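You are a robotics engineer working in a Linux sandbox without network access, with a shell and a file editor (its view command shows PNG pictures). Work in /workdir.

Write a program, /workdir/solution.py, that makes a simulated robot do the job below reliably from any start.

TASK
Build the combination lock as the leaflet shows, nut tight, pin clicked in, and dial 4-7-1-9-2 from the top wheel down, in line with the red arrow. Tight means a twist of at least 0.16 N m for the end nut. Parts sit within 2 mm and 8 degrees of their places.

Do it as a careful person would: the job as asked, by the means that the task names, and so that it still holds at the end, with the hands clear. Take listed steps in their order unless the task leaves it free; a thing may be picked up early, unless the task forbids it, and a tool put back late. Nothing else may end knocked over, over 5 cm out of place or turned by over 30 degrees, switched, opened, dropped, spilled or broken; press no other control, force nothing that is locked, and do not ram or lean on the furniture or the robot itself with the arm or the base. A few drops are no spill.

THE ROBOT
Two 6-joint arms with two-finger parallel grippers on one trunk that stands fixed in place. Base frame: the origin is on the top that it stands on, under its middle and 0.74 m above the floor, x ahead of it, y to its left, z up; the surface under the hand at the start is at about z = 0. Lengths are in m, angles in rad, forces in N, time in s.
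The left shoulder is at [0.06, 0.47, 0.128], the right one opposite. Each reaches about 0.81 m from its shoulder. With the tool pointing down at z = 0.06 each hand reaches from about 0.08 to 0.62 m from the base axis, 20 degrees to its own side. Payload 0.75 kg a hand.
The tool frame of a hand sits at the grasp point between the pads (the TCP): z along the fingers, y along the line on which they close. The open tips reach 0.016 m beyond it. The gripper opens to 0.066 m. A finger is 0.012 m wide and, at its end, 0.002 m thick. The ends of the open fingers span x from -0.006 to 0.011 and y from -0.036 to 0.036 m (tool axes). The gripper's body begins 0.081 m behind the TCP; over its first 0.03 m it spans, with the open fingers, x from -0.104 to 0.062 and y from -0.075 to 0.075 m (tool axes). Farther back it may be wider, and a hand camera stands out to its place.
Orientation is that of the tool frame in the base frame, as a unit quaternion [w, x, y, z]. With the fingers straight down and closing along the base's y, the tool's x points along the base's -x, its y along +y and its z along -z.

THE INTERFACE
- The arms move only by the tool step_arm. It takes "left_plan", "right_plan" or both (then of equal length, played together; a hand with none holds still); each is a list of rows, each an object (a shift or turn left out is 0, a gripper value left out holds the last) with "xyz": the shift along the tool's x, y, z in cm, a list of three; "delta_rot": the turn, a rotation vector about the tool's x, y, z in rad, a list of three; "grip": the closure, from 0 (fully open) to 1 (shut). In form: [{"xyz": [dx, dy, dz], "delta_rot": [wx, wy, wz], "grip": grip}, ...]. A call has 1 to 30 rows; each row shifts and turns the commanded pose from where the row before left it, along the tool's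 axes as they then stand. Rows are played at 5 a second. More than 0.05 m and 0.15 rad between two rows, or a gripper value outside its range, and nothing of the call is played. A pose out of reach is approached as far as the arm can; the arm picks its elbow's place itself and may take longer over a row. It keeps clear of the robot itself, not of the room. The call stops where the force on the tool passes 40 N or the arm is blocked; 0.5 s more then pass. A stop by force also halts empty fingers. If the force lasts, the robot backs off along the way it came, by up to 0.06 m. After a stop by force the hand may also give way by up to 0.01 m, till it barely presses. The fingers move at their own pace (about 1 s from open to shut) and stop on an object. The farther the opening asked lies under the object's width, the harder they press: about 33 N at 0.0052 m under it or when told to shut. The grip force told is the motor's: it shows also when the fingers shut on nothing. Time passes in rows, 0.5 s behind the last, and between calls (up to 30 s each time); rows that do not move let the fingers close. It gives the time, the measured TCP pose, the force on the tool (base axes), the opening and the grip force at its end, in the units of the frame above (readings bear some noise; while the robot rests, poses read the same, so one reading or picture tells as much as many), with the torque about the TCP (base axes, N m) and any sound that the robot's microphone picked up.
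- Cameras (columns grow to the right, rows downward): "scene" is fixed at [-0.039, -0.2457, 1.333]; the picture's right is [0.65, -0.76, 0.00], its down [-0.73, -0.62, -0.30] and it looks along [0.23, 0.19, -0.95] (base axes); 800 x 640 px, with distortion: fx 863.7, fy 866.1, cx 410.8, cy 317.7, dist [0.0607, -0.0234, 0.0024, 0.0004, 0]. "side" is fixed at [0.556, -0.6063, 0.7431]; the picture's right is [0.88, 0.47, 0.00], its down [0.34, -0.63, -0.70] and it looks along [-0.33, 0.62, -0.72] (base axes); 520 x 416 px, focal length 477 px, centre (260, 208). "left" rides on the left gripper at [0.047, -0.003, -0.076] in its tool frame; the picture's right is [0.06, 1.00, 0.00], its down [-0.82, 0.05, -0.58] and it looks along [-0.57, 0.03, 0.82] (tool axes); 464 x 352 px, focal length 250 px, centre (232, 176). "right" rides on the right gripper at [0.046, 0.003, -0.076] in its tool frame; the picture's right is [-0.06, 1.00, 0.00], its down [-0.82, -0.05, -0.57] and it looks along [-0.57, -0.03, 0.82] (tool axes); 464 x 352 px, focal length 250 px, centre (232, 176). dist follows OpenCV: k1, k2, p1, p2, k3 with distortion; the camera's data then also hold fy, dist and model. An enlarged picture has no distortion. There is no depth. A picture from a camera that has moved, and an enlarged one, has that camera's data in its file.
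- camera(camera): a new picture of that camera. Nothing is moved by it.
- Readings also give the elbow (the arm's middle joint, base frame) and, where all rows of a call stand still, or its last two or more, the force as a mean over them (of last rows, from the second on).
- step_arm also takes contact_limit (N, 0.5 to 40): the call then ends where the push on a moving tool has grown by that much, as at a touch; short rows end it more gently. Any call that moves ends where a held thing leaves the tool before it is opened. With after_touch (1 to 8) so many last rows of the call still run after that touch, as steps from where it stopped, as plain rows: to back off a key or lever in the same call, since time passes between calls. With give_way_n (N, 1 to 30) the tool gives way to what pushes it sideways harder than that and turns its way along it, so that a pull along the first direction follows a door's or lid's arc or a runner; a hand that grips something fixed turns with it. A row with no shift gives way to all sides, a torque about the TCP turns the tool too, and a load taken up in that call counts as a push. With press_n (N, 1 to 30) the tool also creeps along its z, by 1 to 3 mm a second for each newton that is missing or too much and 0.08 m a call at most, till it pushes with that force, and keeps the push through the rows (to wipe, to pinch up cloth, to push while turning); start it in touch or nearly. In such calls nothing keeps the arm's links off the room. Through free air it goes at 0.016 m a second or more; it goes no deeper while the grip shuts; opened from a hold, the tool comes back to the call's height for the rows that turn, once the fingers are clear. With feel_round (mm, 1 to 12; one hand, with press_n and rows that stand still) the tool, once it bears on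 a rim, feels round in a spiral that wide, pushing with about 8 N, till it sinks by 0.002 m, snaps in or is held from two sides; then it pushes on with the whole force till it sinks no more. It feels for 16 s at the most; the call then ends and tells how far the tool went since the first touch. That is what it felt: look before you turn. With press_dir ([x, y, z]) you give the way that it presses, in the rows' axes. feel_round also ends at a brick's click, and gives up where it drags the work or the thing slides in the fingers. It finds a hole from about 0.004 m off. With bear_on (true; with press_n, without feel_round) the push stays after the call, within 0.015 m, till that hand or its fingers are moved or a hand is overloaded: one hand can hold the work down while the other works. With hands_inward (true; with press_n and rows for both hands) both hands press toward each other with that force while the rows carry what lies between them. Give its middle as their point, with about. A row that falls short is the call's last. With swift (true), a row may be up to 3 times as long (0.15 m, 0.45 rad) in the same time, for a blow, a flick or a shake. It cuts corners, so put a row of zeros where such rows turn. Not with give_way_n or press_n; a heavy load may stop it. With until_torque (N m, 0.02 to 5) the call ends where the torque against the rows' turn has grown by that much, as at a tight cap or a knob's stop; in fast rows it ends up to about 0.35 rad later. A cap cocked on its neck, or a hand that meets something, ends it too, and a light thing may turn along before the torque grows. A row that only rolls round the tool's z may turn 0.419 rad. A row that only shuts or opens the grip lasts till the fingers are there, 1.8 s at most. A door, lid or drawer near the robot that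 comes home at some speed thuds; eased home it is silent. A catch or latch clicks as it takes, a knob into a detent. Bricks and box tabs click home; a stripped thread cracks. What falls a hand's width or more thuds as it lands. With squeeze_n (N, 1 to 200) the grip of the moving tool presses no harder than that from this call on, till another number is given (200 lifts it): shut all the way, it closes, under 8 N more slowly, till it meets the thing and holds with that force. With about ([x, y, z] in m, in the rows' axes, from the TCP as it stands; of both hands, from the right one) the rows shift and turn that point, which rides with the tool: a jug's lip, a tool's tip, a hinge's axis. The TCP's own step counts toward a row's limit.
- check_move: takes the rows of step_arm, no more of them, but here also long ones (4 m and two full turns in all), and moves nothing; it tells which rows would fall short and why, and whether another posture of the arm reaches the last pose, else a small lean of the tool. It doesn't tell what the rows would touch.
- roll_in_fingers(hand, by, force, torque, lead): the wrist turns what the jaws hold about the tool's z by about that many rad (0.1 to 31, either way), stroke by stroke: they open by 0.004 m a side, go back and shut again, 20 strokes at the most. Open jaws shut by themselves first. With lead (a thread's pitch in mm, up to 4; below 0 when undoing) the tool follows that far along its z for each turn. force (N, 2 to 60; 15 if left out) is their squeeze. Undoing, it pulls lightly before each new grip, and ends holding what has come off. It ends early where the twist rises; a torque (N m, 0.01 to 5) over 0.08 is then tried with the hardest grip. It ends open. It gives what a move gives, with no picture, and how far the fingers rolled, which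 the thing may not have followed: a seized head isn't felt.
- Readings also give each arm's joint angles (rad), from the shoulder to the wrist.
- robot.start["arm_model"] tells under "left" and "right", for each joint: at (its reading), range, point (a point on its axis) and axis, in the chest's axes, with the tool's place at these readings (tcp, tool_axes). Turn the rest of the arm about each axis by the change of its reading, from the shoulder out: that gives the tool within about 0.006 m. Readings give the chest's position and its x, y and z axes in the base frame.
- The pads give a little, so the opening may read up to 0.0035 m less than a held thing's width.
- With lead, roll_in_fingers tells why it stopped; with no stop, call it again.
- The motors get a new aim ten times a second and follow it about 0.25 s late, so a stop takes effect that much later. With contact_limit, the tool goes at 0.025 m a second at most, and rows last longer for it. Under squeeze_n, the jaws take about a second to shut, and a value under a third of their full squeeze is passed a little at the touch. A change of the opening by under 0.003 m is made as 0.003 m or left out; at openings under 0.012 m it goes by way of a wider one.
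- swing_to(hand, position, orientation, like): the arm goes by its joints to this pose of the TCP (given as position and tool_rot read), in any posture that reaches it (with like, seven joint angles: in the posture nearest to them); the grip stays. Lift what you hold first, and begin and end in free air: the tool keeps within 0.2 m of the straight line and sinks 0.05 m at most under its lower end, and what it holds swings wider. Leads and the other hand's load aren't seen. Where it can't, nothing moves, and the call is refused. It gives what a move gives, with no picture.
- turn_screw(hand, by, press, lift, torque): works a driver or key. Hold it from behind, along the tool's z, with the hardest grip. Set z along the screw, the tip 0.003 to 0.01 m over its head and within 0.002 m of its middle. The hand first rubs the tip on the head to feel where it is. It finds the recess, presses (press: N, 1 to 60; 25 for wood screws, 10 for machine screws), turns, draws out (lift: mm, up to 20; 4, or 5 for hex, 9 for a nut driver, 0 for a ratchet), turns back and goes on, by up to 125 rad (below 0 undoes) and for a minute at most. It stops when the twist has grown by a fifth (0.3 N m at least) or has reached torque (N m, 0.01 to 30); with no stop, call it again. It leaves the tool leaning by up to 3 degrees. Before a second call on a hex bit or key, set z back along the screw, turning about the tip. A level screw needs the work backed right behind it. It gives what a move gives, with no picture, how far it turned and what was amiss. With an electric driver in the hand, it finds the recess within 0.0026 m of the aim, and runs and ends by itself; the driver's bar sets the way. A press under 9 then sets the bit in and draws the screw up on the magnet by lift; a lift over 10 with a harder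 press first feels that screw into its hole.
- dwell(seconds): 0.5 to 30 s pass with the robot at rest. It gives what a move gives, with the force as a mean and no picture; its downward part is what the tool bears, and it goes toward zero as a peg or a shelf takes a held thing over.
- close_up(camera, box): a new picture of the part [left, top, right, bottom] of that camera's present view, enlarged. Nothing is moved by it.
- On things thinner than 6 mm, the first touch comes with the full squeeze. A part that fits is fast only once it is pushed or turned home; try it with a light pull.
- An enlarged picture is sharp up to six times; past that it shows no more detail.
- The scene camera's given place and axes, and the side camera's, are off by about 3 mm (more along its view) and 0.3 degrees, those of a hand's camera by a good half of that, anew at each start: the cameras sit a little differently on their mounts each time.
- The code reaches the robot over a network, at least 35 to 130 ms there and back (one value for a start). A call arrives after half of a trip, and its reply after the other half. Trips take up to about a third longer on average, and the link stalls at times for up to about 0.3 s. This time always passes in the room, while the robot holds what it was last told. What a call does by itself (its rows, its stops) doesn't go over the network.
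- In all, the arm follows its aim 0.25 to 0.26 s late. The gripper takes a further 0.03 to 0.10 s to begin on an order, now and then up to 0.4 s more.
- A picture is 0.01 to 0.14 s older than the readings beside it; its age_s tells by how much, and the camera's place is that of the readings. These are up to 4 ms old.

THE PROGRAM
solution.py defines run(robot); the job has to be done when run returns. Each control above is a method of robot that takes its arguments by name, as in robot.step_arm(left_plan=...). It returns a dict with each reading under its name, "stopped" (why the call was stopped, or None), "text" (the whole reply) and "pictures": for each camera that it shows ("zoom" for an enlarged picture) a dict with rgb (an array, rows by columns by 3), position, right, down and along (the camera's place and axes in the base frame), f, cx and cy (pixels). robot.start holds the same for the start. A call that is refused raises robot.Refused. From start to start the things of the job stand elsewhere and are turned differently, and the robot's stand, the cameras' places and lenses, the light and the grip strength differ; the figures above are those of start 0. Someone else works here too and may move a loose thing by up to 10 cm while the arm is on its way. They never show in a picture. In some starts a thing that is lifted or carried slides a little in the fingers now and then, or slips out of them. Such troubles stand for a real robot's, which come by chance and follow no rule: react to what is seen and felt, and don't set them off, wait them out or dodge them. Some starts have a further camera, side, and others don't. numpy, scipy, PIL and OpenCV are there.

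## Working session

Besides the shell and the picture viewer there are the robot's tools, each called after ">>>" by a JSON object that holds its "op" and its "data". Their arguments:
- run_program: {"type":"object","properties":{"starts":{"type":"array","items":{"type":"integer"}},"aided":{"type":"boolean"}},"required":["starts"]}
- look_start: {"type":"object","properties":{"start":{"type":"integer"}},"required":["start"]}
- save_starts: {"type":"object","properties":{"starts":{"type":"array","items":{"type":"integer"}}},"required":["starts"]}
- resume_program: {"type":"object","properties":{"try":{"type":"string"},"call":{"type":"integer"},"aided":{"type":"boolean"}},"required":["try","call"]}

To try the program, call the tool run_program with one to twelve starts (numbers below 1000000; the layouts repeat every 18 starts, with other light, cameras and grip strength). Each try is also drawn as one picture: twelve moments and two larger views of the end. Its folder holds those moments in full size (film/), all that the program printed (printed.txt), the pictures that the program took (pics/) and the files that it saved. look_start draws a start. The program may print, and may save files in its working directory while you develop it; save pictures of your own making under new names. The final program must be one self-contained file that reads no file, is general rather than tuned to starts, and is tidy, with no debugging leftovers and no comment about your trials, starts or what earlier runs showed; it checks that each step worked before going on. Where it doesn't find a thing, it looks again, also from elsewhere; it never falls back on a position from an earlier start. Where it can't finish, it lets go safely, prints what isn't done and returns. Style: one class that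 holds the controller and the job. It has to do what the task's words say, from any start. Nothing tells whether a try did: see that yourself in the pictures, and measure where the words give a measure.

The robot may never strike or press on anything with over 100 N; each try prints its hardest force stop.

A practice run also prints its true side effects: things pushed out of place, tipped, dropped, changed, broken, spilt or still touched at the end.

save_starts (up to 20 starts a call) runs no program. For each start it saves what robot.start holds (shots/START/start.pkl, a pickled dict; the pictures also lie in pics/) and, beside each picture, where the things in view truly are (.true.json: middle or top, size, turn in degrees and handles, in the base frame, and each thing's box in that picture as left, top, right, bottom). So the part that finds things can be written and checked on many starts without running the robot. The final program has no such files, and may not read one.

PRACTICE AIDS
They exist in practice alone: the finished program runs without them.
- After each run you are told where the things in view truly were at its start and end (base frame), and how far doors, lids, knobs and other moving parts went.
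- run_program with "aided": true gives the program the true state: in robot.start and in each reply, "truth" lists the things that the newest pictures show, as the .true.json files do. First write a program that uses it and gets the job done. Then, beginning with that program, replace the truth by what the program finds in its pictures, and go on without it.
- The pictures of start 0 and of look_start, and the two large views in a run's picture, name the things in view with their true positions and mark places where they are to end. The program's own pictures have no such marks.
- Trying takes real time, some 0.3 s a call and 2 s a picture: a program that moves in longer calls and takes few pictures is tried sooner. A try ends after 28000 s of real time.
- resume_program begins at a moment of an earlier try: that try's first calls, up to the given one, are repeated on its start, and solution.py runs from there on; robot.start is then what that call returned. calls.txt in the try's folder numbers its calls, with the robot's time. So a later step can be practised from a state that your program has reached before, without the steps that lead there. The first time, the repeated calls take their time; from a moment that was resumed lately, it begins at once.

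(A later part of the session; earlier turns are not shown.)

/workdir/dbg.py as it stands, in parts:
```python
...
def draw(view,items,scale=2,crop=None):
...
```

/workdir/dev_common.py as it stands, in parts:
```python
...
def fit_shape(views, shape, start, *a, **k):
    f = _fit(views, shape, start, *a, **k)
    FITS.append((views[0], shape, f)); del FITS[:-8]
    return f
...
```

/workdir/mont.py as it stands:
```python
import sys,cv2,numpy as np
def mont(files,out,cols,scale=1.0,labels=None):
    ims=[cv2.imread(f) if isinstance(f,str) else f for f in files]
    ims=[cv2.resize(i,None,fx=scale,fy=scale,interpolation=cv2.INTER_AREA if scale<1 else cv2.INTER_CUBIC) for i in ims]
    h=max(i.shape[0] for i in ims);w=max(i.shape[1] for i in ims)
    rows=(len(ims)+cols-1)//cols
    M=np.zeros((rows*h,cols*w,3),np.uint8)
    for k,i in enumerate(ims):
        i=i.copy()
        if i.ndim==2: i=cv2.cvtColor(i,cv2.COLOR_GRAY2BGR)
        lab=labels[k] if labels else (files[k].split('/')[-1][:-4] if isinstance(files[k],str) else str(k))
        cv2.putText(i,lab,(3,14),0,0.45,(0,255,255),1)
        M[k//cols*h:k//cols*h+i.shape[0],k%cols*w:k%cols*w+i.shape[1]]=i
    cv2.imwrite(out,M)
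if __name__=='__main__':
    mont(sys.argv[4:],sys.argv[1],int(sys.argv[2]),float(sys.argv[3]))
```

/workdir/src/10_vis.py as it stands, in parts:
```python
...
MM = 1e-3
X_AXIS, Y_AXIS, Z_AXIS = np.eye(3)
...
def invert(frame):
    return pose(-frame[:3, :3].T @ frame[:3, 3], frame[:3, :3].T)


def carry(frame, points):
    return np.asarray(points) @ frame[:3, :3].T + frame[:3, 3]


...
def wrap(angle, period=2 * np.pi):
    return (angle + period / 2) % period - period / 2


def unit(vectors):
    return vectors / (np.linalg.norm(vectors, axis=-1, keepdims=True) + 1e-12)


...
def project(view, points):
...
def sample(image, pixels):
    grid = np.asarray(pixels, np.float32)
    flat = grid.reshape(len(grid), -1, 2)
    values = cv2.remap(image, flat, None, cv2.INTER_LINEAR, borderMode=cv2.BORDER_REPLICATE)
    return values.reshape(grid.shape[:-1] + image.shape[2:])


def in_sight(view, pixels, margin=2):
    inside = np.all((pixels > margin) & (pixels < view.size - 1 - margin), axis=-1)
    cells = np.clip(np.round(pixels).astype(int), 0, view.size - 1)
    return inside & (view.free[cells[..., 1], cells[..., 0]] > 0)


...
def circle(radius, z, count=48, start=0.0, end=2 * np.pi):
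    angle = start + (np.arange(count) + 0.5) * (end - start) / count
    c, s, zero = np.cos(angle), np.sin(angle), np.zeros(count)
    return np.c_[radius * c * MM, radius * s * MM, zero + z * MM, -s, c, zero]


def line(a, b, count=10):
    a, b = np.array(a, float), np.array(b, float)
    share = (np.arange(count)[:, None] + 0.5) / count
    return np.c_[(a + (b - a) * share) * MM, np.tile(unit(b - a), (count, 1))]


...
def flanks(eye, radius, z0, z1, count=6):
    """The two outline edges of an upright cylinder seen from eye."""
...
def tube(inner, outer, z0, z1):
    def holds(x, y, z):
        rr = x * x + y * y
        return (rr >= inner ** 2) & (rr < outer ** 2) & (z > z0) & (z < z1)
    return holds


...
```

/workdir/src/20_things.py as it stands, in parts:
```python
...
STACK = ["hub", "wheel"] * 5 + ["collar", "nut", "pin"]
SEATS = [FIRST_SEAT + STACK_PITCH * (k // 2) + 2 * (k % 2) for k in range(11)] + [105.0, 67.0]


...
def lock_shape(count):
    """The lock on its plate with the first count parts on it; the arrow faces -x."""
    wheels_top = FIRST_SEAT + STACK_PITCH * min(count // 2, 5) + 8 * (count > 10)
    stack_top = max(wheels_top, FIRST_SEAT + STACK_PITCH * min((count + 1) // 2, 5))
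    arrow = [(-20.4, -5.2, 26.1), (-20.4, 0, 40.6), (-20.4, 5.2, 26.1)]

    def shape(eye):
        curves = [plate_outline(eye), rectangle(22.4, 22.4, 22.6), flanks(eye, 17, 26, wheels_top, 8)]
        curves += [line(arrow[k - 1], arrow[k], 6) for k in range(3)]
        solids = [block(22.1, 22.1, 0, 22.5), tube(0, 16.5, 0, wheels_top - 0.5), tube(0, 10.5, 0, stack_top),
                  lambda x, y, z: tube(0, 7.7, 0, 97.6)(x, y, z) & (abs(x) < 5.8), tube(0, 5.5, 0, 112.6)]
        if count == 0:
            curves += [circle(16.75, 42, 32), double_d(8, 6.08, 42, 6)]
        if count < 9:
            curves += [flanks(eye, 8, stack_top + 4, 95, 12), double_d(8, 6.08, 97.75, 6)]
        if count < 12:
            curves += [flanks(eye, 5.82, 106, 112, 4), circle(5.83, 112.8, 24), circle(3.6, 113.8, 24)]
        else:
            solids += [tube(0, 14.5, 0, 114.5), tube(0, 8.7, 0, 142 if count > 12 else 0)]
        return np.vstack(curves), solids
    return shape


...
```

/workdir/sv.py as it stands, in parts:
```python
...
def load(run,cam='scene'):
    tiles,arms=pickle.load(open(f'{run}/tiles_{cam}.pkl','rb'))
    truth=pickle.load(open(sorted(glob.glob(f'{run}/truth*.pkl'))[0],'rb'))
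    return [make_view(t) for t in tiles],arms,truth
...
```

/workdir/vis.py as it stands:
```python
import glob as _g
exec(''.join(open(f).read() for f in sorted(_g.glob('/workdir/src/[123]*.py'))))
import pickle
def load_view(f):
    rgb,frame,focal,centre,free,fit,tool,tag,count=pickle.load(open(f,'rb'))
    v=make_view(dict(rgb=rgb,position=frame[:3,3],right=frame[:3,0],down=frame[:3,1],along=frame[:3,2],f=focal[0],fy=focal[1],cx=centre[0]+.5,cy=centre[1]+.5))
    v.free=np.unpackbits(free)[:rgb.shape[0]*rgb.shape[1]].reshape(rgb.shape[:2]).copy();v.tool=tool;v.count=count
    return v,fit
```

View /workdir/v/a.jpg

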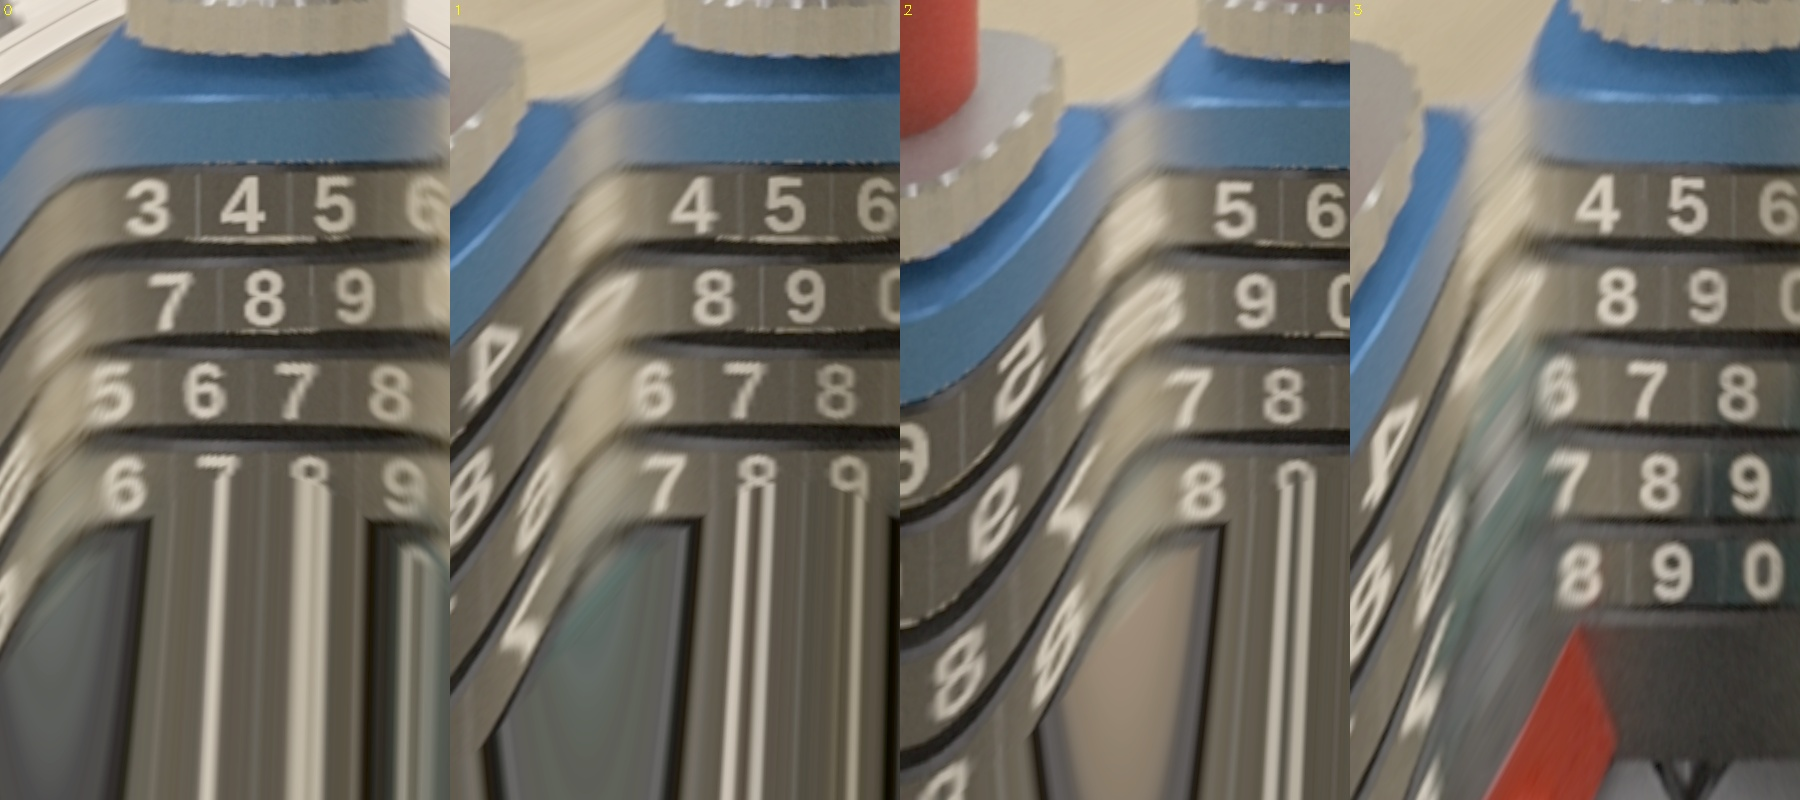

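View /workdir/v/b.jpg

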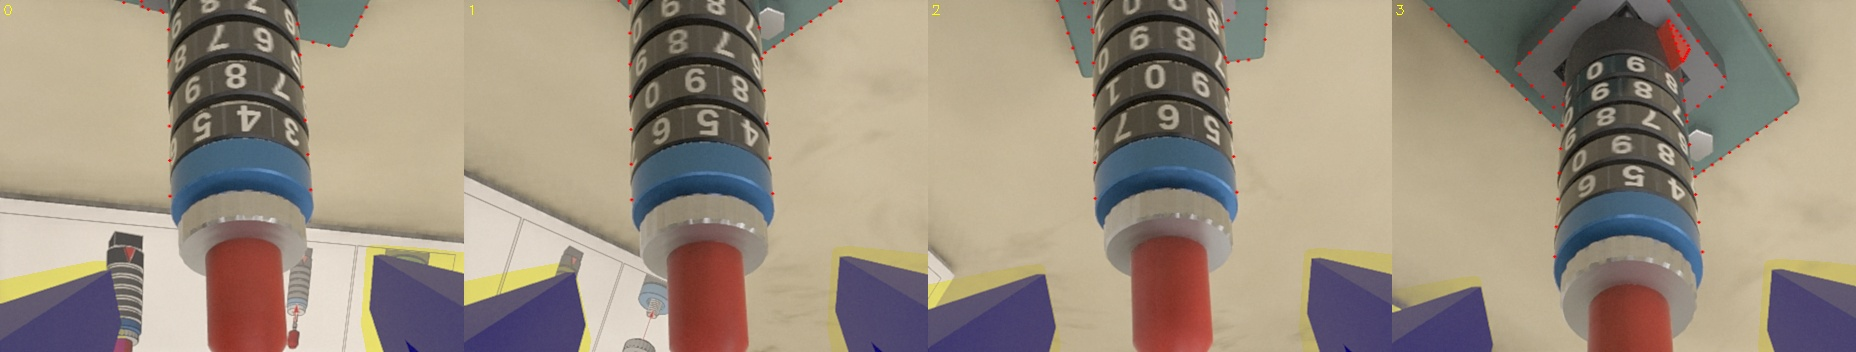

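```bash
cd /workdir && cut -c1-210 runs/019_start3/log.txt | grep -v "^.\{11\} *steer" | tail -75
```

```text
 776.1 c691     TRUE  nut [0.32, -0.129, 0.11] -52.0 0;  pin [0.32, -0.129, 0.105] -64.0 0; body [0.318, -0.13, 0.063] -90.0 0;
 780.5 c696  grip -> None gap 44.5 z 130.3
 780.5 c697     TRUE  nut [0.319, -0.13, 0.11] -52.0 0;  pin [0.319, -0.13, 0.105] -64.0 0; body [0.317, -0.13, 0.063] -90.0 0;
 781.8 c698  STATE saved 13 698
 785.5 c700  travel -> True z 152.3 miss [-0.2 -1.3  0.8 -0.2  0.1  0. ] sag [ 1 -5 -5  6  6  0] F [1.7 0.8 3.5] gap 44.5
 785.5 c701     TRUE  nut [0.319, -0.13, 0.11] -52.0 0;  pin [0.319, -0.13, 0.105] -64.0 0; body [0.317, -0.13, 0.063] -90.0 0;
 785.5 c701     WHEELS [(48, -14.0), (59, 16.0), (70, 46.0), (81, -1.0), (92, 134.0), (101, -106.0), (110, -52.0)]
 789.6 c703  travel -> True z 152.5 miss [ 0.7 -0.5  0.6 -0.3 -0.2 -0.6] sag [  5  -4  -8 -20  11  31] F [0.3 1.8 3.9] gap 44.5
 789.6 c704     TRUE  nut [0.319, -0.13, 0.11] -52.0 0;  pin [0.319, -0.13, 0.105] -64.0 0; body [0.317, -0.13, 0.063] -90.0 0;
 789.6 c704     WHEELS [(48, -14.0), (59, 16.0), (70, 46.0), (81, -1.0), (92, 134.0), (101, -106.0), (110, -52.0)]
 793.6 c706  travel -> True z 153.6 miss [ 2.2  0.4 -0.4  0.4 -0.7 -0.7] sag [  5  -6  -2 -14  -5  28] F [0.7 0.3 3.6] gap 44.5
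 793.6 c707     TRUE  nut [0.319, -0.13, 0.11] -52.0 0;  pin [0.319, -0.13, 0.105] -64.0 0; body [0.317, -0.13, 0.063] -90.0 0;
 793.6 c707     WHEELS [(48, -14.0), (59, 16.0), (70, 46.0), (81, -1.0), (92, 134.0), (101, -106.0), (110, -52.0)]
 797.6 c709  travel -> True z 156.9 miss [-0.3 -1.8 -1.9 -0.4  0.4  0.1] sag [  3  -5  -2 -10   0  21] F [0.7 1.1 3.1] gap 44.5
 797.6 c710     TRUE  nut [0.319, -0.13, 0.11] -52.0 0;  pin [0.319, -0.13, 0.105] -64.0 0; body [0.317, -0.13, 0.063] -90.0 0;
 797.6 c710     WHEELS [(48, -14.0), (59, 16.0), (70, 46.0), (81, -1.0), (92, 134.0), (101, -106.0), (110, -52.0)]
 801.1 c712  travel -> True z 165.6 miss [-1.4 -0.7 -0.1  0.2  0.7  0.6] sag [ 3 -6 -1 -1  4  7] F [0.3 0.7 2.5] gap 44.5
 801.1 c712  lower right [320.1 -129.2 105.5]
 807.2 c717  lower -> 0.0004 
 807.2 c717  settle right [320.1 -129.2 105.5] 0.0006 4
 807.2 c717  settle -> True 
 807.2 c718     TRUE  nut [0.319, -0.13, 0.11] -52.0 0;  pin [0.319, -0.13, 0.105] -64.0 0; body [0.317, -0.13, 0.063] -90.0 0;
 807.2 c718     WHEELS [(48, -14.0), (59, 16.0), (70, 46.0), (81, -1.0), (92, 134.0), (101, -106.0), (110, -52.0)]
 810.9 c720  roll 1.00 ok True moved 0.982 q6 1.457 torque -0.157 F [-0.5  0.2  1.8] gap 33.4 grip 4.9 tool [319.2 -129.4 103.6]
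 810.9 c721     TRUE  nut [0.32, -0.13, 0.11] -53.0 0;  pin [0.32, -0.13, 0.105] -65.0 0; body [0.318, -0.13, 0.063] -91.0 0;
 810.9 c721     WHEELS [(48, -17.0), (59, 13.0), (70, 43.0), (81, -4.0), (92, 95.0), (101, -147.0), (110, -53.0)]
 812.0 c722  grip -> None gap 44.5 z 103.6
 813.2 c723  roll -1.00 ok True moved -0.979 q6 0.489 torque 0.132 F [-1.5 -0.3  1.9] gap 44.5 grip 0.0 tool [320.1 -129.9 103.7]
 813.2 c723  lower right [320.1 -129.2 94.5]
 814.1 c724  lower -> 0.0011 
 814.1 c724  settle right [320.1 -129.2 94.5] 0.0006 4
 817.3 c728  settle -> False 
 817.3 c729     TRUE  nut [0.319, -0.13, 0.11] -53.0 0;  pin [0.32, -0.13, 0.105] -65.0 0; body [0.318, -0.13, 0.063] -91.0 0;
 817.3 c729     WHEELS [(48, -17.0), (59, 13.0), (70, 43.0), (81, -4.0), (92, 97.0), (101, -143.0), (110, -53.0)]
 821.5 c731  roll 1.00 ok True moved 0.991 q6 1.464 torque -0.163 F [3.4 3.5 2. ] gap 33.4 grip 5.7 tool [321.7 -129.1 94.8]
 821.5 c732     TRUE  nut [0.32, -0.129, 0.11] -53.0 1;  pin [0.32, -0.129, 0.105] -65.0 1; body [0.318, -0.129, 0.063] -91.0 1;
 821.5 c732     WHEELS [(48, -17.0), (59, 13.0), (70, 43.0), (81, -22.0), (92, 55.0), (101, -142.0), (110, -53.0)]
 822.6 c733  grip -> None gap 43.7 z 93.9
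 823.8 c734  roll -1.00 ok True moved -0.977 q6 0.487 torque 0.096 F [ 0.9  0.8 -1.4] gap 43.7 grip 0.1 tool [320.9 -130.5 93.8]
 823.8 c734  lower right [320.1 -129.2 83.5]
 824.8 c735  lower -> -0.0011 
 824.8 c735  settle right [320.1 -129.2 83.5] 0.0006 4
 826.5 c737  settle -> True 
 826.5 c738     TRUE  nut [0.32, -0.13, 0.11] -52.0 0;  pin [0.32, -0.13, 0.105] -65.0 0; body [0.318, -0.13, 0.063] -91.0 0;
 826.5 c738     WHEELS [(48, -17.0), (59, 13.0), (70, 43.0), (81, -17.0), (92, 58.0), (101, -139.0), (110, -52.0)]
 830.7 c740  roll 1.00 ok True moved 0.990 q6 1.463 torque -0.128 F [-4.7 -1.9 -0.1] gap 30.0 grip 8.6 tool [314.9 -125.4 82.8]
 830.7 c741     TRUE  nut [0.325, -0.132, 0.111] -51.0 4;  pin [0.325, -0.132, 0.106] -64.0 4; body [0.32, -0.131, 0.064] -90.0 4;
 830.7 c741     WHEELS [(49, -16.0), (60, 14.0), (71, 40.0), (82, -16.0), (93, 59.0), (101, -138.0), (111, -51.0)]
 831.8 c742  grip -> None gap 44.1 z 82.6
 833.0 c743  roll -1.00 ok True moved -0.979 q6 0.485 torque 0.076 F [0.6 1.4 0.2] gap 44.1 grip 0.1 tool [319.1 -127.4 82.6]
 833.0 c743  lower right [320.1 -129.2 72.5]
 834.0 c744  lower -> 0.0005 
 834.0 c744  settle right [320.1 -129.2 72.5] 0.0006 4
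 835.6 c746  settle -> True 
 835.6 c747     TRUE  nut [0.32, -0.13, 0.11] -51.0 0;  pin [0.32, -0.13, 0.105] -64.0 0; body [0.318, -0.13, 0.063] -90.0 0;
 835.6 c747     WHEELS [(48, -16.0), (59, 14.0), (70, 44.0), (81, -14.0), (92, 62.0), (101, -136.0), (110, -51.0)]
 839.8 c749  roll 1.00 ok True moved 0.990 q6 1.468 torque -0.229 F [ 1.9  0.1 -0.9] gap 33.8 grip 6.0 tool [321.9 -130.1 73.1]
 839.8 c750     TRUE  nut [0.32, -0.13, 0.11] -53.0 0;  pin [0.32, -0.13, 0.105] -65.0 0; body [0.318, -0.13, 0.063] -91.0 0;
 839.8 c750     WHEELS [(48, -18.0), (59, 8.0), (70, 38.0), (81, -17.0), (92, 57.0), (101, -140.0), (110, -53.0)]
 840.9 c751  grip -> None gap 43.7 z 73.0
 842.1 c752  roll -1.00 ok True moved -0.988 q6 0.490 torque 0.077 F [1.7 2.6 0. ] gap 43.7 grip 0.0 tool [321.7 -128.6 72.9]
 842.1 c752  lower right [320.1 -129.2 65.5]
 843.1 c753  lower -> 0.0005 
 843.1 c753  settle right [320.1 -129.2 65.5] 0.0006 4
 846.2 c757  settle -> False 
 846.2 c758     TRUE  nut [0.32, -0.13, 0.11] -53.0 0;  pin [0.32, -0.13, 0.105] -65.0 0; body [0.318, -0.13, 0.063] -91.0 0;
 846.2 c758     WHEELS [(48, -17.0), (59, 13.0), (70, 43.0), (81, -14.0), (92, 61.0), (101, -137.0), (110, -53.0)]
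 850.6 c760  roll 1.00 ok True moved 0.988 q6 1.464 torque -0.216 F [ 1.9  0.  -0.7] gap 33.4 grip 5.7 tool [319.9 -129.4 66.0]
 850.6 c761     TRUE  nut [0.319, -0.13, 0.11] -53.0 0;  pin [0.319, -0.13, 0.105] -65.0 0; body [0.318, -0.13, 0.063] -91.0 0;
 850.6 c761     WHEELS [(48, -22.0), (59, 8.0), (70, 43.0), (81, -14.0), (92, 58.0), (101, -139.0), (110, -53.0)]
 851.7 c762  grip -> None gap 43.7 z 66.2
 852.9 c763  roll -1.00 ok True moved -0.975 q6 0.489 torque 0.065 F [-0.7 -0.3 -0.1] gap 43.7 grip 0.0 tool [319.6 -129.8 65.9]
 852.9 c764     TRUE  nut [0.32, -0.13, 0.11] -53.0 0;  pin [0.319, -0.13, 0.105] -65.0 0; body [0.318, -0.13, 0.063] -91.0 0;
 852.9 c764     WHEELS [(48, -16.0), (59, 14.0), (70, 47.0), (81, -10.0), (92, 63.0), (101, -135.0), (110, -53.0)]
 852.9 c764  real time 2353.8343846797943
```

```bash
cd /workdir && cut -c1-190 runs/019_start3/log.txt | head -42; grep -E "roll|TRUE|!!" runs/018_start3/log.txt | cut -c1-170 | tail -62 | head -48
```

```text
 752.7 c665  steer -> True z 154.4 miss [-0.1  0.2  0.4  0.1 -0.   0.1] sag [ 3 -3  1 -2  3 10] F [2.8 1.2 3.3] gap 16.3
 753.7 c666  grip -> None gap 30.4 z 154.2
 753.7 c667     TRUE  nut [0.32, -0.13, 0.11] -52.0 0;  pin [0.32, -0.13, 0.125] -62.0 1; body [0.318, -0.13, 0.063] -91.0 0;
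 753.7 c667  lower right [321.7 -128.0 156.5]
 753.7 c667  lower -> -0.0021 
 753.7 c667  settle right [321.7 -128.0 156.5] 0.0007 4
 754.8 c668   steer -> True z 153.8 miss [ 0.6 -1.4  0.6 -0.6  0.5 -0.1] sag [ 2 -3  1 -1  4  8] F [-0.5  0.3 -1.9] gap 30.4
 755.6 c669   steer -> True z 154.1 miss [ 0.2  1.7 -0.3  0.2  0.7 -0.2] sag [ 2 -3  1  1  1  8] F [-0.6 -2.1 -1.3] gap 30.4
 756.4 c670   steer -> True z 154.1 miss [ 0.3  1.3  0.   0.1  0.7 -0.2] sag [ 2 -3  1  2 -2  8] F [-1.7 -2.6 -1. ] gap 30.4
 757.1 c671   steer -> True z 154.2 miss [-1.2 -1.1 -0.1 -0.5  1.  -0.2] sag [ 2 -3  1  3  2  8] F [4.2 4.1 1.6] gap 30.4
 757.1 c671  settle -> False 
 758.1 c672  grip -> None gap 16.3 z 154.1
 759.1 c673  steer -> True z 154.0 miss [-0.1 -0.5 -3.9 -0.3  0.7 -0.2] sag [2 1 1 3 2 8] F [-2.8 -3.6  5.9] gap 16.3
 760.1 c674  steer -> True z 154.0 miss [-0.2 -0.5 -4.  -0.3  0.7 -0.2] sag [2 6 1 2 3 8] F [-1.3 -4.6  8.8] gap 16.3
 761.1 c675  steer -> True z 153.9 miss [-0.3 -0.6 -3.9 -0.   0.6 -0.2] sag [2 8 1 3 3 8] F [-3.7 -6.   8.1] gap 16.3
 762.1 c676  steer -> True z 153.6 miss [-0.6 -0.9 -3.7 -0.   0.6 -0.2] sag [ 2 10  4  3  1  8] F [ 0.1 -1.9 12.7] gap 16.3
 763.1 c677  steer -> True z 153.2 miss [-1.  -1.2 -3.6 -0.2  0.7 -0.2] sag [ 2 12  8  3  0  8] F [-1.  -2.6 14.8] gap 16.3
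 764.1 c678  steer -> True z 148.0 miss [-0.8 -1.2  1.1  0.2  0.4 -0.3] sag [ 2 11  9  3  2  8] F [ 1.4  0.9 12.1] gap 16.3
 765.1 c679  steer -> True z 145.1 miss [-0.6 -0.8 -1.1  0.1  0.7 -0.3] sag [ 2 11 10  3  3  8] F [ 3.4  4.  11. ] gap 16.3
 766.1 c680  steer -> True z 140.5 miss [-0.8 -0.3  0.7 -0.   0.3  0. ] sag [ 1 10  9  4  5  8] F [ 1.4  1.1 11.6] gap 16.3
 767.1 c681  steer -> True z 135.5 miss [-0.5 -0.4  1.   0.1  0.   0.1] sag [1 9 9 5 7 8] F [ 1.5  1.5 10.4] gap 16.3
 768.1 c682      !! step_arm {'heard': 'snap'}
 768.1 c682  steer -> True z 133.6 miss [-0.3 -0.3 -2.1  0.   0.1  0. ] sag [ 1  9 12  5  4  8] F [ 2.8  3.4 10.6] gap 16.3
 769.0 c683  steer -> True z 133.3 miss [-0.4 -0.4 -3.8 -0.4  0.2  0.2] sag [ 1 13 14  5  2  8] F [ 2.6  1.8 18.5] gap 16.3
 770.0 c684  steer -> True z 133.2 miss [-0.6 -0.5 -3.9 -0.5  0.4  0.2] sag [ 1 16 15  5  3  8] F [ 2.6  2.2 19.9] gap 16.3
 771.0 c685  steer -> True z 133.1 miss [-0.3 -0.4 -3.9 -0.3  0.3  0.2] sag [ 1 20 15  6  2  8] F [-3.4 -5.3 17.3] gap 16.3
 772.0 c686  steer -> True z 132.4 miss [-0.5 -0.4 -3.3 -0.2  0.2  0.2] sag [ 1 23 18  6  1  8] F [ 0.2 -1.3 20.6] gap 16.3
 773.0 c687  steer -> True z 130.4 miss [-0.5 -0.3 -2.  -0.2  0.3  0.1] sag [ 1 23 19  6  1  8] F [ 1.7  0.6 21.7] gap 16.3
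 774.0 c688  steer -> True z 130.4 miss [-0.5 -0.4 -4.  -0.2  0.2  0.2] sag [ 1 26 22  6 -2  8] F [-1.4 -2.9 23. ] gap 16.3
 775.0 c689  steer -> True z 130.3 miss [-0.7 -0.6 -3.9 -0.3  0.3  0.2] sag [ 1 28 25  7 -5  8] F [ 2.   2.3 29.9] gap 16.3
 776.1 c690  steer -> True z 130.4 miss [-0.9 -0.7 -4.  -0.5  0.3  0.2] sag [ 1 32 27  7 -6  8] F [ 2.2  1.2 32. ] gap 16.3
 776.1 c691     TRUE  nut [0.32, -0.129, 0.11] -52.0 0;  pin [0.32, -0.129, 0.105] -64.0 0; body [0.318, -0.13, 0.063] -90.0 0;
 777.0 c692  steer -> True z 130.4 miss [-0.7 -0.2 -0.3 -0.4  0.1  0.2] sag [ 1 15 14  4 -1  8] F [ 2.1  1.5 11.4] gap 16.3
 777.8 c693  steer -> True z 130.4 miss [-0.5  0.   0.  -0.4  0.1  0.2] sag [2 6 7 4 1 8] F [ 0.5 -0.4  6.7] gap 16.3
 778.5 c694  steer -> True z 130.5 miss [-0.3  0.2 -0.1 -0.4 -0.   0.2] sag [2 2 4 5 2 8] F [ 0.9 -1.2  1.8] gap 16.3
 779.3 c695  steer -> True z 130.4 miss [-0.2  0.4  0.1 -0.4 -0.   0.2] sag [ 2 -3  1  4  2  8] F [-1.6 -3.1 -0.3] gap 16.3
 780.5 c696  grip -> None gap 44.5 z 130.3
 780.5 c697     TRUE  nut [0.319, -0.13, 0.11] -52.0 0;  pin [0.319, -0.13, 0.105] -64.0 0; body [0.317, -0.13, 0.063] -90.0 0;
 781.8 c698  steer -> True z 161.5 miss [ 1.7  0.9  1.8  0.  -0.4  0. ] sag [ 2 -2 -4  2  3  8] F [ 0.2  1.1 -3.8] gap 44.5
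 781.8 c698  STATE saved 13 698
 785.5 c700  travel -> True z 152.3 miss [-0.2 -1.3  0.8 -0.2  0.1  0. ] sag [ 1 -5 -5  6  6  0] F [1.7 0.8 3.5] gap 44.5
 785.5 c701     TRUE  nut [0.319, -0.13, 0.11] -52.0 0;  pin [0.319, -0.13, 0.105] -64.0 0; body [0.317, -0.13, 0.063] -90.0 0;
 547.9 c545     TRUE  nut [0.319, -0.13, 0.116] -58.0 0;  pin [0.381, -0.346, 0.044] -77.0 0; body [0.317, -0.13, 0.063] -90.0 0;
 557.0 c546  roll 2.37 ok True moved 2.366 q6 2.396 lag 0.0076 torque -0.138 F [-0.1  0.2  2. ] gap 28.5 grip 33.0 tool [320.6 -129.1 126.1]
 557.0 c547     TRUE  nut [0.319, -0.129, 0.116] 168.0 1;  pin [0.381, -0.346, 0.044] -77.0 0; body [0.317, -0.13, 0.063] -91.0 1;
 560.7 c549  roll -3.60 ok True moved -3.591 q6 -1.189 lag -0.0127 torque 0.061 F [-2.1 -2.1  0.2] gap 42.6 grip 0.1 tool [319.9 -130.5 123.7]
 560.7 c550     TRUE  nut [0.319, -0.13, 0.116] 168.0 0;  pin [0.381, -0.346, 0.044] -77.0 0; body [0.317, -0.13, 0.063] -90.0 0;
 573.5 c553  roll 3.00 ok True moved 2.986 q6 1.796 lag 0.0166 torque -0.108 F [3.  4.7 0.2] gap 28.9 grip 7.9 tool [319.7 -130.1 130.4]
 573.5 c554     TRUE  nut [0.319, -0.13, 0.115] 2.0 0;  pin [0.381, -0.346, 0.044] -77.0 0; body [0.317, -0.13, 0.063] -91.0 0;
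 576.8 c556  roll -3.00 ok True moved -2.990 q6 -1.185 lag -0.0101 torque 0.118 F [-1.5 -1.3 -2.8] gap 42.2 grip 0.0 tool [319.2 -131.7 131.0]
 576.8 c557     TRUE  nut [0.32, -0.13, 0.115] 2.0 0;  pin [0.381, -0.346, 0.044] -77.0 0; body [0.318, -0.13, 0.063] -91.0 0;
 590.7 c561  roll 3.00 ok True moved 2.988 q6 1.817 lag 0.0056 torque -0.111 F [2.2 1.5 0.3] gap 29.3 grip 9.4 tool [320.1 -129.0 127.3]
 590.7 c562     TRUE  nut [0.319, -0.129, 0.114] -168.0 1;  pin [0.381, -0.346, 0.044] -77.0 0; body [0.317, -0.129, 0.063] -91.0 1;
 594.0 c564  roll -3.02 ok True moved -3.007 q6 -1.183 lag -0.0148 torque 0.083 F [ 1.7  1.9 -0.8] gap 42.2 grip 0.0 tool [319.8 -129.1 127.2]
 594.0 c565     TRUE  nut [0.32, -0.13, 0.114] -168.0 0;  pin [0.381, -0.346, 0.044] -77.0 0; body [0.318, -0.13, 0.063] -91.0 0;
 608.0 c568  roll 3.00 ok True moved 2.990 q6 1.805 lag 0.0101 torque -0.164 F [ 2.   2.2 -0.3] gap 28.9 grip 8.9 tool [320.4 -129.7 127.2]
 608.0 c569     TRUE  nut [0.319, -0.13, 0.114] 23.0 0;  pin [0.381, -0.346, 0.044] -77.0 0; body [0.318, -0.13, 0.063] -91.0 0;
 611.4 c571  roll -3.01 ok True moved -2.984 q6 -1.176 lag -0.0168 torque 0.084 F [ 0.8  2.  -0.1] gap 41.8 grip 0.1 tool [320.0 -130.4 127.0]
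 611.4 c572     TRUE  nut [0.32, -0.13, 0.113] 23.0 0;  pin [0.381, -0.346, 0.044] -77.0 0; body [0.318, -0.13, 0.063] -91.0 0;
 623.7 c575  roll 3.00 ok True moved 2.986 q6 1.810 lag 0.0097 torque -0.158 F [3.4 2.4 0.3] gap 29.3 grip 8.0 tool [319.6 -129.6 126.8]
 623.7 c576     TRUE  nut [0.318, -0.129, 0.113] -148.0 1;  pin [0.381, -0.346, 0.044] -77.0 0; body [0.317, -0.129, 0.063] -91.0 1;
 626.9 c578  roll -3.01 ok True moved -2.987 q6 -1.175 lag -0.0167 torque 0.119 F [1.7 1.7 0.8] gap 42.6 grip 0.1 tool [319.5 -130.0 126.9]
 626.9 c579     TRUE  nut [0.32, -0.13, 0.113] -148.0 0;  pin [0.381, -0.346, 0.044] -77.0 0; body [0.318, -0.13, 0.063] -91.0 0;
 641.3 c584  roll 3.00 ok True moved 2.988 q6 1.815 lag 0.0096 torque -0.145 F [3.  2.9 0.3] gap 28.9 grip 8.5 tool [319.7 -129.8 126.6]
 641.3 c585     TRUE  nut [0.319, -0.13, 0.112] 46.0 1;  pin [0.381, -0.346, 0.044] -77.0 0; body [0.317, -0.13, 0.063] -91.0 0;
 644.6 c587  roll -3.01 ok True moved -2.990 q6 -1.175 lag -0.0153 torque 0.037 F [1.  2.3 0. ] gap 42.2 grip 0.0 tool [320.0 -129.9 126.5]
 644.6 c588     TRUE  nut [0.32, -0.13, 0.112] 46.0 0;  pin [0.381, -0.346, 0.044] -77.0 0; body [0.318, -0.13, 0.063] -91.0 0;
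 658.6 c593  roll 3.00 ok True moved 2.991 q6 1.815 lag 0.0049 torque -0.131 F [-2.2 -4.2 -0.1] gap 29.3 grip 8.9 tool [319.3 -130.2 126.2]
 658.6 c594     TRUE  nut [0.318, -0.13, 0.112] -124.0 1;  pin [0.381, -0.346, 0.044] -77.0 0; body [0.317, -0.13, 0.063] -91.0 1;
 661.9 c596  roll -3.02 ok True moved -2.997 q6 -1.180 lag -0.0193 torque 0.092 F [ 1.  -0.4  0. ] gap 42.2 grip 0.0 tool [319.2 -130.4 125.8]
 661.9 c597     TRUE  nut [0.32, -0.13, 0.111] -124.0 0;  pin [0.381, -0.346, 0.044] -77.0 0; body [0.318, -0.13, 0.063] -91.0 0;
 676.6 c601  roll 3.00 ok True moved 2.988 q6 1.808 lag 0.0054 torque -0.172 F [0.8 1.6 0. ] gap 28.9 grip 8.3 tool [319.5 -130.3 125.2]
 676.6 c602     TRUE  nut [0.319, -0.131, 0.111] 67.0 0;  pin [0.381, -0.346, 0.044] -77.0 0; body [0.317, -0.13, 0.063] -91.0 1;
 679.9 c604  roll -3.01 ok True moved -2.996 q6 -1.183 lag -0.0132 torque 0.128 F [-2.2 -1.3 -2.2] gap 41.8 grip 0.0 tool [318.8 -131.5 124.5]
 679.9 c605     TRUE  nut [0.32, -0.13, 0.111] 67.0 0;  pin [0.381, -0.346, 0.044] -77.0 0; body [0.318, -0.13, 0.063] -91.0 0;
 695.2 c609  roll 3.00 ok True moved 2.987 q6 1.798 lag 0.0081 torque -0.199 F [ 0.5 -0.6  1.2] gap 29.3 grip 8.6 tool [320.4 -129.9 124.0]
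 695.2 c610     TRUE  nut [0.32, -0.13, 0.11] -43.0 0;  pin [0.381, -0.346, 0.044] -77.0 0; body [0.318, -0.13, 0.063] -91.0 0;
 698.5 c612  roll -3.00 ok True moved -2.972 q6 -1.173 lag -0.0213 torque 0.105 F [1.4 2.9 0.2] gap 42.2 grip 0.2 tool [320.4 -129.5 124.2]
 698.5 c613     TRUE  nut [0.32, -0.13, 0.11] -43.0 0;  pin [0.381, -0.346, 0.044] -77.0 0; body [0.318, -0.13, 0.063] -91.0 0;
 709.8 c617     !! step_arm {'stopped': 'stopped in row 20 (right hand): the held thing left the tool; the commanded pose is now the measured one', 'stopped in row 20 (ri
 709.8 c617  roll 3.00 ok False moved 1.890 q6 0.712 lag 0.0000 torque 0.074 F [-0.1  1.2  3.9] gap 0.0 grip 6.5 tool [311.7 -128.4 125.0]
 709.8 c618     TRUE  nut [0.329, -0.122, 0.112] -42.0 8;  pin [0.381, -0.346, 0.044] -77.0 0; body [0.322, -0.126, 0.065] -90.0 8;
 712.4 c620  roll -0.71 ok True moved -0.707 q6 0.003 lag 0.0001 torque 0.106 F [-1.1 -1.3 -1.5] gap 41.8 grip 0.5 tool [311.8 -128.9 125.1]
 712.4 c621     TRUE  nut [0.319, -0.13, 0.11] -42.0 0;  pin [0.381, -0.346, 0.044] -77.0 0; body [0.317, -0.13, 0.063] -90.0 0;
 717.6 c627  roll 0.03 ok True moved 0.021 q6 0.000 lag 0.0163 torque -0.152 F [ 0.5 -0.7  1. ] gap 28.9 grip 33.6 tool [320.6 -129.1 124.2]
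 718.4 c628  roll 0.03 ok True moved 0.023 q6 0.023 lag 0.0221 torque -0.272 F [0.5 0.5 0.1] gap 28.9 grip 32.9 tool [320.6 -129.0 124.2]
 719.2 c629  roll 0.03 ok True moved 0.035 q6 0.058 lag 0.0172 torque -0.310 F [3.4 3.4 0.4] gap 28.9 grip 33.2 tool [320.6 -129.0 124.3]
 720.0 c630  roll 0.03 ok True moved 0.019 q6 0.077 lag 0.0275 torque -0.385 F [1.9 1.5 0.8] gap 28.9 grip 32.3 tool [320.5 -129.0 124.3]
 720.8 c631  roll 0.03 ok True moved 0.035 q6 0.112 lag 0.0233 torque -0.345 F [1.1 1.  0.1] gap 28.9 grip 32.6 tool [320.6 -129.0 124.3]
 721.6 c632  roll 0.03 ok True moved 0.024 q6 0.136 lag 0.0292 torque -0.380 F [3.2 3.  1. ] gap 28.9 grip 33.0 tool [320.7 -128.8 124.3]
```

```bash
cd /workdir && python3 mont.py v/a.jpg 4 0.7 runs/019_start3/d008*.jpg runs/019_start3/d009*.jpg runs/019_start3/d01[0-8]*.jpg
```

```text
(no output)
```

View /workdir/v/a.jpg

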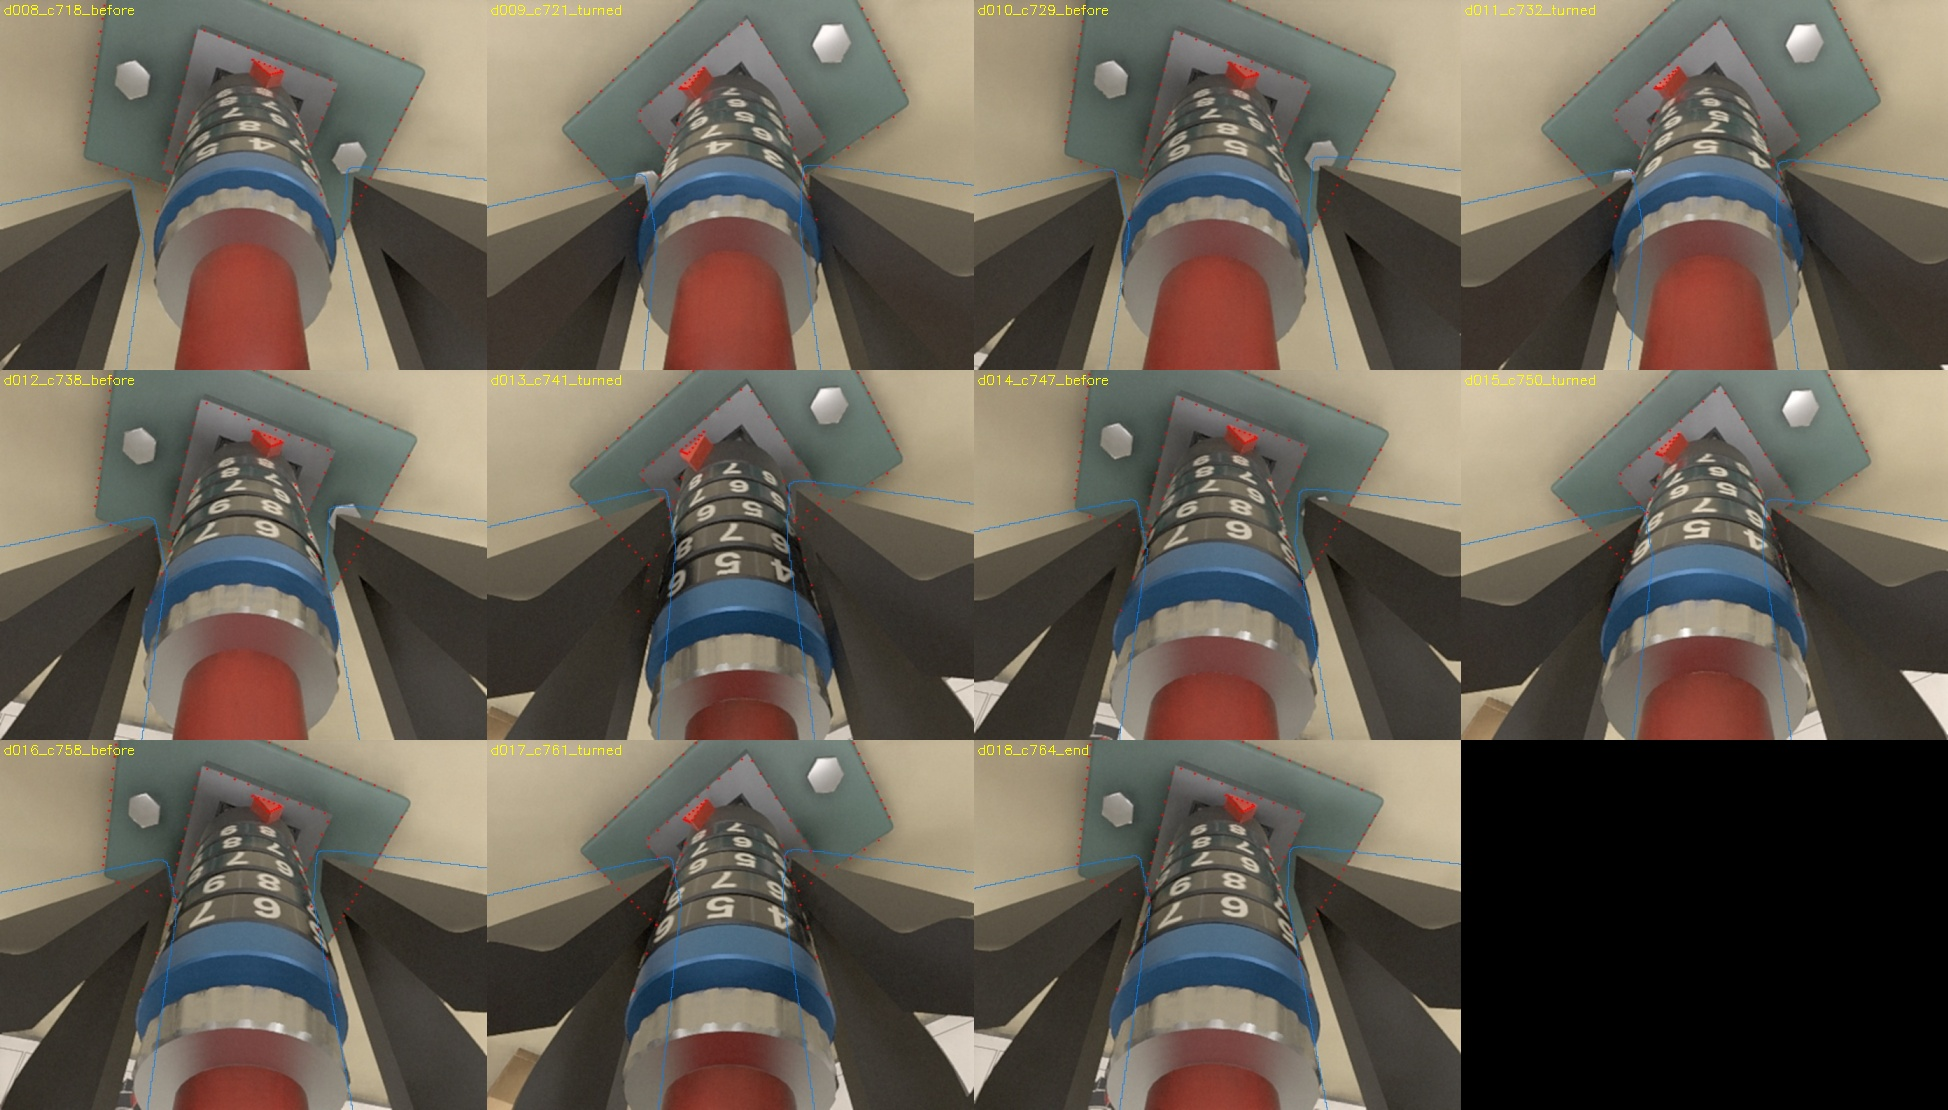

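```bash
cd /workdir && cat > src/35_digits.py <<'EOF'


# ---------------------------------------------------------------- reading the wheels

CODE = (2, 9, 1, 7, 4)  # from the lowest wheel up
DIGIT_ANGLE, DIGIT_ROW = 36, 0.25


def stack_shape(eye):
    """The finished stack with its arrow; it has some play in its socket."""
    curves = [flanks(eye, 17, 44, 104, 24), circle(16.8, 104.7, 40), circle(17, 97.2, 40), circle(14.5, 115, 40),
              flanks(eye, 9, 117, 136, 8)] + [line(ARROW[k - 1], ARROW[k], 6) for k in range(3)]
    return np.vstack(curves), [tube(0, 16.5, 0, 104.4), tube(0, 14.2, 0, 114.7), tube(0, 8.7, 0, 137)]


def digit_band():
    """A wheel's face unrolled counterclockwise from the middle of its 0, a degree to a column."""
    band = np.zeros((34, 360), np.float32)
    for digit in range(10):
        glyph = cv2.putText(np.zeros((160, 160), np.uint8), str(digit), (20, 135), cv2.FONT_HERSHEY_SIMPLEX, 5, 255, 20)
        x, y, width, height = cv2.boundingRect(glyph)
        glyph = cv2.resize(glyph[y:y + height, x:x + width], (15, 24), interpolation=cv2.INTER_AREA) / 255
        if digit == 1:
            glyph = np.pad(cv2.resize(glyph, (9, 24)), ((0, 0), (1, 5)))
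            glyph[-4:, 1:] = 1
        band[5:29, np.arange(-7, 8) + DIGIT_ANGLE * digit] = glyph
    return band


def read_wheel(view, frame, wheel):
    """How far a wheel has to turn counterclockwise to show its digit at the arrow, and how sure that is."""
    eye, slack = carry(invert(frame), view.frame[:3, 3]) / MM, 12
    degrees = int(np.degrees(np.arctan2(eye[1], eye[0]))) + np.arange(-60, 61)
    heights = SEATS[2 * wheel + 1] + 4.25 - (np.arange(34 + 2 * slack) - 16.5 - slack) * DIGIT_ROW
    out = np.c_[np.cos(np.radians(degrees)), np.sin(np.radians(degrees)), np.zeros(len(degrees))]
    pixels = project(view, carry(frame, (17 * out + heights[:, None, None] * Z_AXIS) * MM))
    facing = unit(eye[:2] - 17 * out[:, :2])
    weight = (in_sight(view, pixels) * np.clip(2 * np.sum(facing * out[:, :2], 1) - 0.4, 0, 1)).astype(np.float32)

    def detail(strip):
        return cv2.GaussianBlur(strip, (0, 0), 1.0) - cv2.GaussianBlur(strip, (0, 0), 9, sigmaY=0.5)
    seen = detail(sample(view.tone, pixels).mean(2))
    band = detail(np.tile(digit_band(), 3))[3:-3, 240:840]
    scores = []
    for shift in range(2 * slack + 1):
        part, share = (layer[shift + 3:shift + 31] for layer in (seen, weight))
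        power = cv2.matchTemplate(band * band, share, cv2.TM_CCORR) * np.sum(share * part * part)
        scores.append((cv2.matchTemplate(band, share * part, cv2.TM_CCORR) / np.sqrt(np.maximum(power, 1e-3)))[0, 120:])
    scores = np.max(scores, 0)
    best = int(np.argmax(scores))
    rival = scores[abs(wrap(np.arange(360) - best, 360)) > 18].max()
    digit_at = degrees[0] - best + DIGIT_ANGLE * CODE[wheel]
    return Record(turn=wrap(np.pi - np.radians(digit_at)), match=scores[best], lead=scores[best] - rival)
EOF
python3 - <<'EOF'
s=open('/workdir/src/20_things.py').read()
s=s.replace("""    arrow = [(-20.4, -5.2, 26.1), (-20.4, 0, 40.6), (-20.4, 5.2, 26.1)]
""","").replace("line(arrow[k - 1], arrow[k], 6)","line(ARROW[k - 1], ARROW[k], 6)")
s=s.replace("+ [105.0, 67.0]\n","+ [105.0, 67.5]\nARROW = [(-20.4, -5.2, 26.1), (-20.4, 0, 40.6), (-20.4, 5.2, 26.1)]\n")
open('/workdir/src/20_things.py','w').write(s)
EOF
cat > e9.py <<'EOF'
from dbg import *
import sys
ims=[]
for f in sorted(glob.glob('runs/019_start3/d0*.pkl'))[3:]:
    v,lock=load_view(f);truth=pickle.load(open(f[:-3]+'truth','rb'))
    fit=fit_shape([v],lock_shape(13),lock,[.003]*3+[.02]*3,widths=(6,4,3,2,2))
    st=fit_shape([v],stack_shape,fit.frame,[.001,.001,.0005,.015,.015,.008],widths=(8,6,4,3,2,2))
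    yaws=[t['yaw'] for t in sorted(truth,key=lambda t:t['centre'][2]) if t['name']=='number wheel']
    want=[wrap(270-36*CODE[k]-yaws[k],360) for k in range(5)]
    R=[read_wheel(v,st.frame,k) for k in range(5)]
    print(f[-15:],'%.2f %.2f'%(fit.support,st.support),' | '.join('%6.1f %.2f %.2f'%(wrap(np.degrees(r.turn)-w,360),r.match,r.lead) for r,w in zip(R,want)))
    ims.append(draw(v,[(stack_shape,st.frame)],1))
mont(ims,'v/b.jpg',4);cv2.imwrite('v/a.png',cv2.resize(digit_band()*255,None,fx=4,fy=4))
EOF
python3 e9.py
```

```text
d004_digits.pkl 0.76 0.72 -113.0 1.00 0.00 |   -0.0 0.82 0.14 |   -1.0 0.84 0.17 |    1.0 0.87 0.22 |    0.0 0.79 0.10
d005_digits.pkl 0.86 0.81  145.0 0.98 0.00 |    1.0 0.86 0.20 |    0.0 0.84 0.20 |    1.0 0.89 0.21 |    0.0 0.85 0.15
d006_digits.pkl 0.76 0.84  117.0 0.93 0.00 |    2.0 0.86 0.16 |    0.0 0.89 0.20 |    0.0 0.90 0.16 |    0.0 0.90 0.22
d007_digits.pkl 0.90 0.75    1.0 0.86 0.11 |   -0.0 0.86 0.16 |   -1.0 0.85 0.18 |    0.0 0.87 0.17 |   -1.0 0.84 0.14
d008_before.pkl 0.94 0.84    1.0 0.76 0.03 |   -0.0 0.78 0.10 |   -1.0 0.78 0.08 |    1.0 0.81 0.14 |    0.0 0.78 0.08
d009_turned.pkl 0.91 0.79    0.0 0.75 0.08 |   -1.0 0.72 0.01 |   -1.0 0.76 0.03 |    1.0 0.82 0.14 |   -3.0 0.71 0.02
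d010_before.pkl 0.90 0.79    0.0 0.77 0.04 |    0.0 0.77 0.10 |   -1.0 0.77 0.11 |    1.0 0.81 0.13 |   -1.0 0.83 0.11
d011_turned.pkl 0.88 0.85    0.0 0.75 0.08 |   -1.0 0.72 0.00 |   -1.0 0.75 0.02 |    1.0 0.78 0.11 |    1.0 0.83 0.13
d012_before.pkl 0.92 0.78    0.0 0.77 0.03 |   -1.0 0.78 0.10 |   -1.0 0.78 0.11 |    1.0 0.83 0.10 |   -1.0 0.86 0.18
d013_turned.pkl 0.72 0.58 -107.0 0.63 0.05 |  -77.0 0.63 0.03 |   26.0 0.58 0.03 |  -55.0 0.74 0.08 |   76.0 0.55 0.06
d014_before.pkl 0.93 0.67    1.0 0.79 0.06 |   -0.0 0.82 0.15 |   -1.0 0.79 0.12 |    0.0 0.89 0.15 |    2.0 0.84 0.20
d015_turned.pkl 0.93 0.78    1.0 0.75 0.10 |    2.0 0.78 0.08 |    1.0 0.83 0.05 |    2.0 0.81 0.16 |   -1.0 0.85 0.08
d016_before.pkl 0.94 0.72    1.0 0.79 0.05 |    0.0 0.83 0.15 |    0.0 0.83 0.15 |    0.0 0.87 0.14 |    1.0 0.88 0.22
d017_turned.pkl 0.95 0.80   -1.0 0.76 0.11 |   -1.0 0.78 0.07 |   -1.0 0.81 0.06 |    0.0 0.88 0.21 |   -2.0 0.83 0.06
t3/d018_end.pkl 0.89 0.68    0.0 0.80 0.07 |   -1.0 0.82 0.15 |   -1.0 0.81 0.14 |    1.0 0.88 0.19 |    1.0 0.85 0.20[ WARN:0@2.031] global loadsave.cpp:1063 imwrite_ Unsupported depth image for selected encoder is fallbacked to CV_8U.
```

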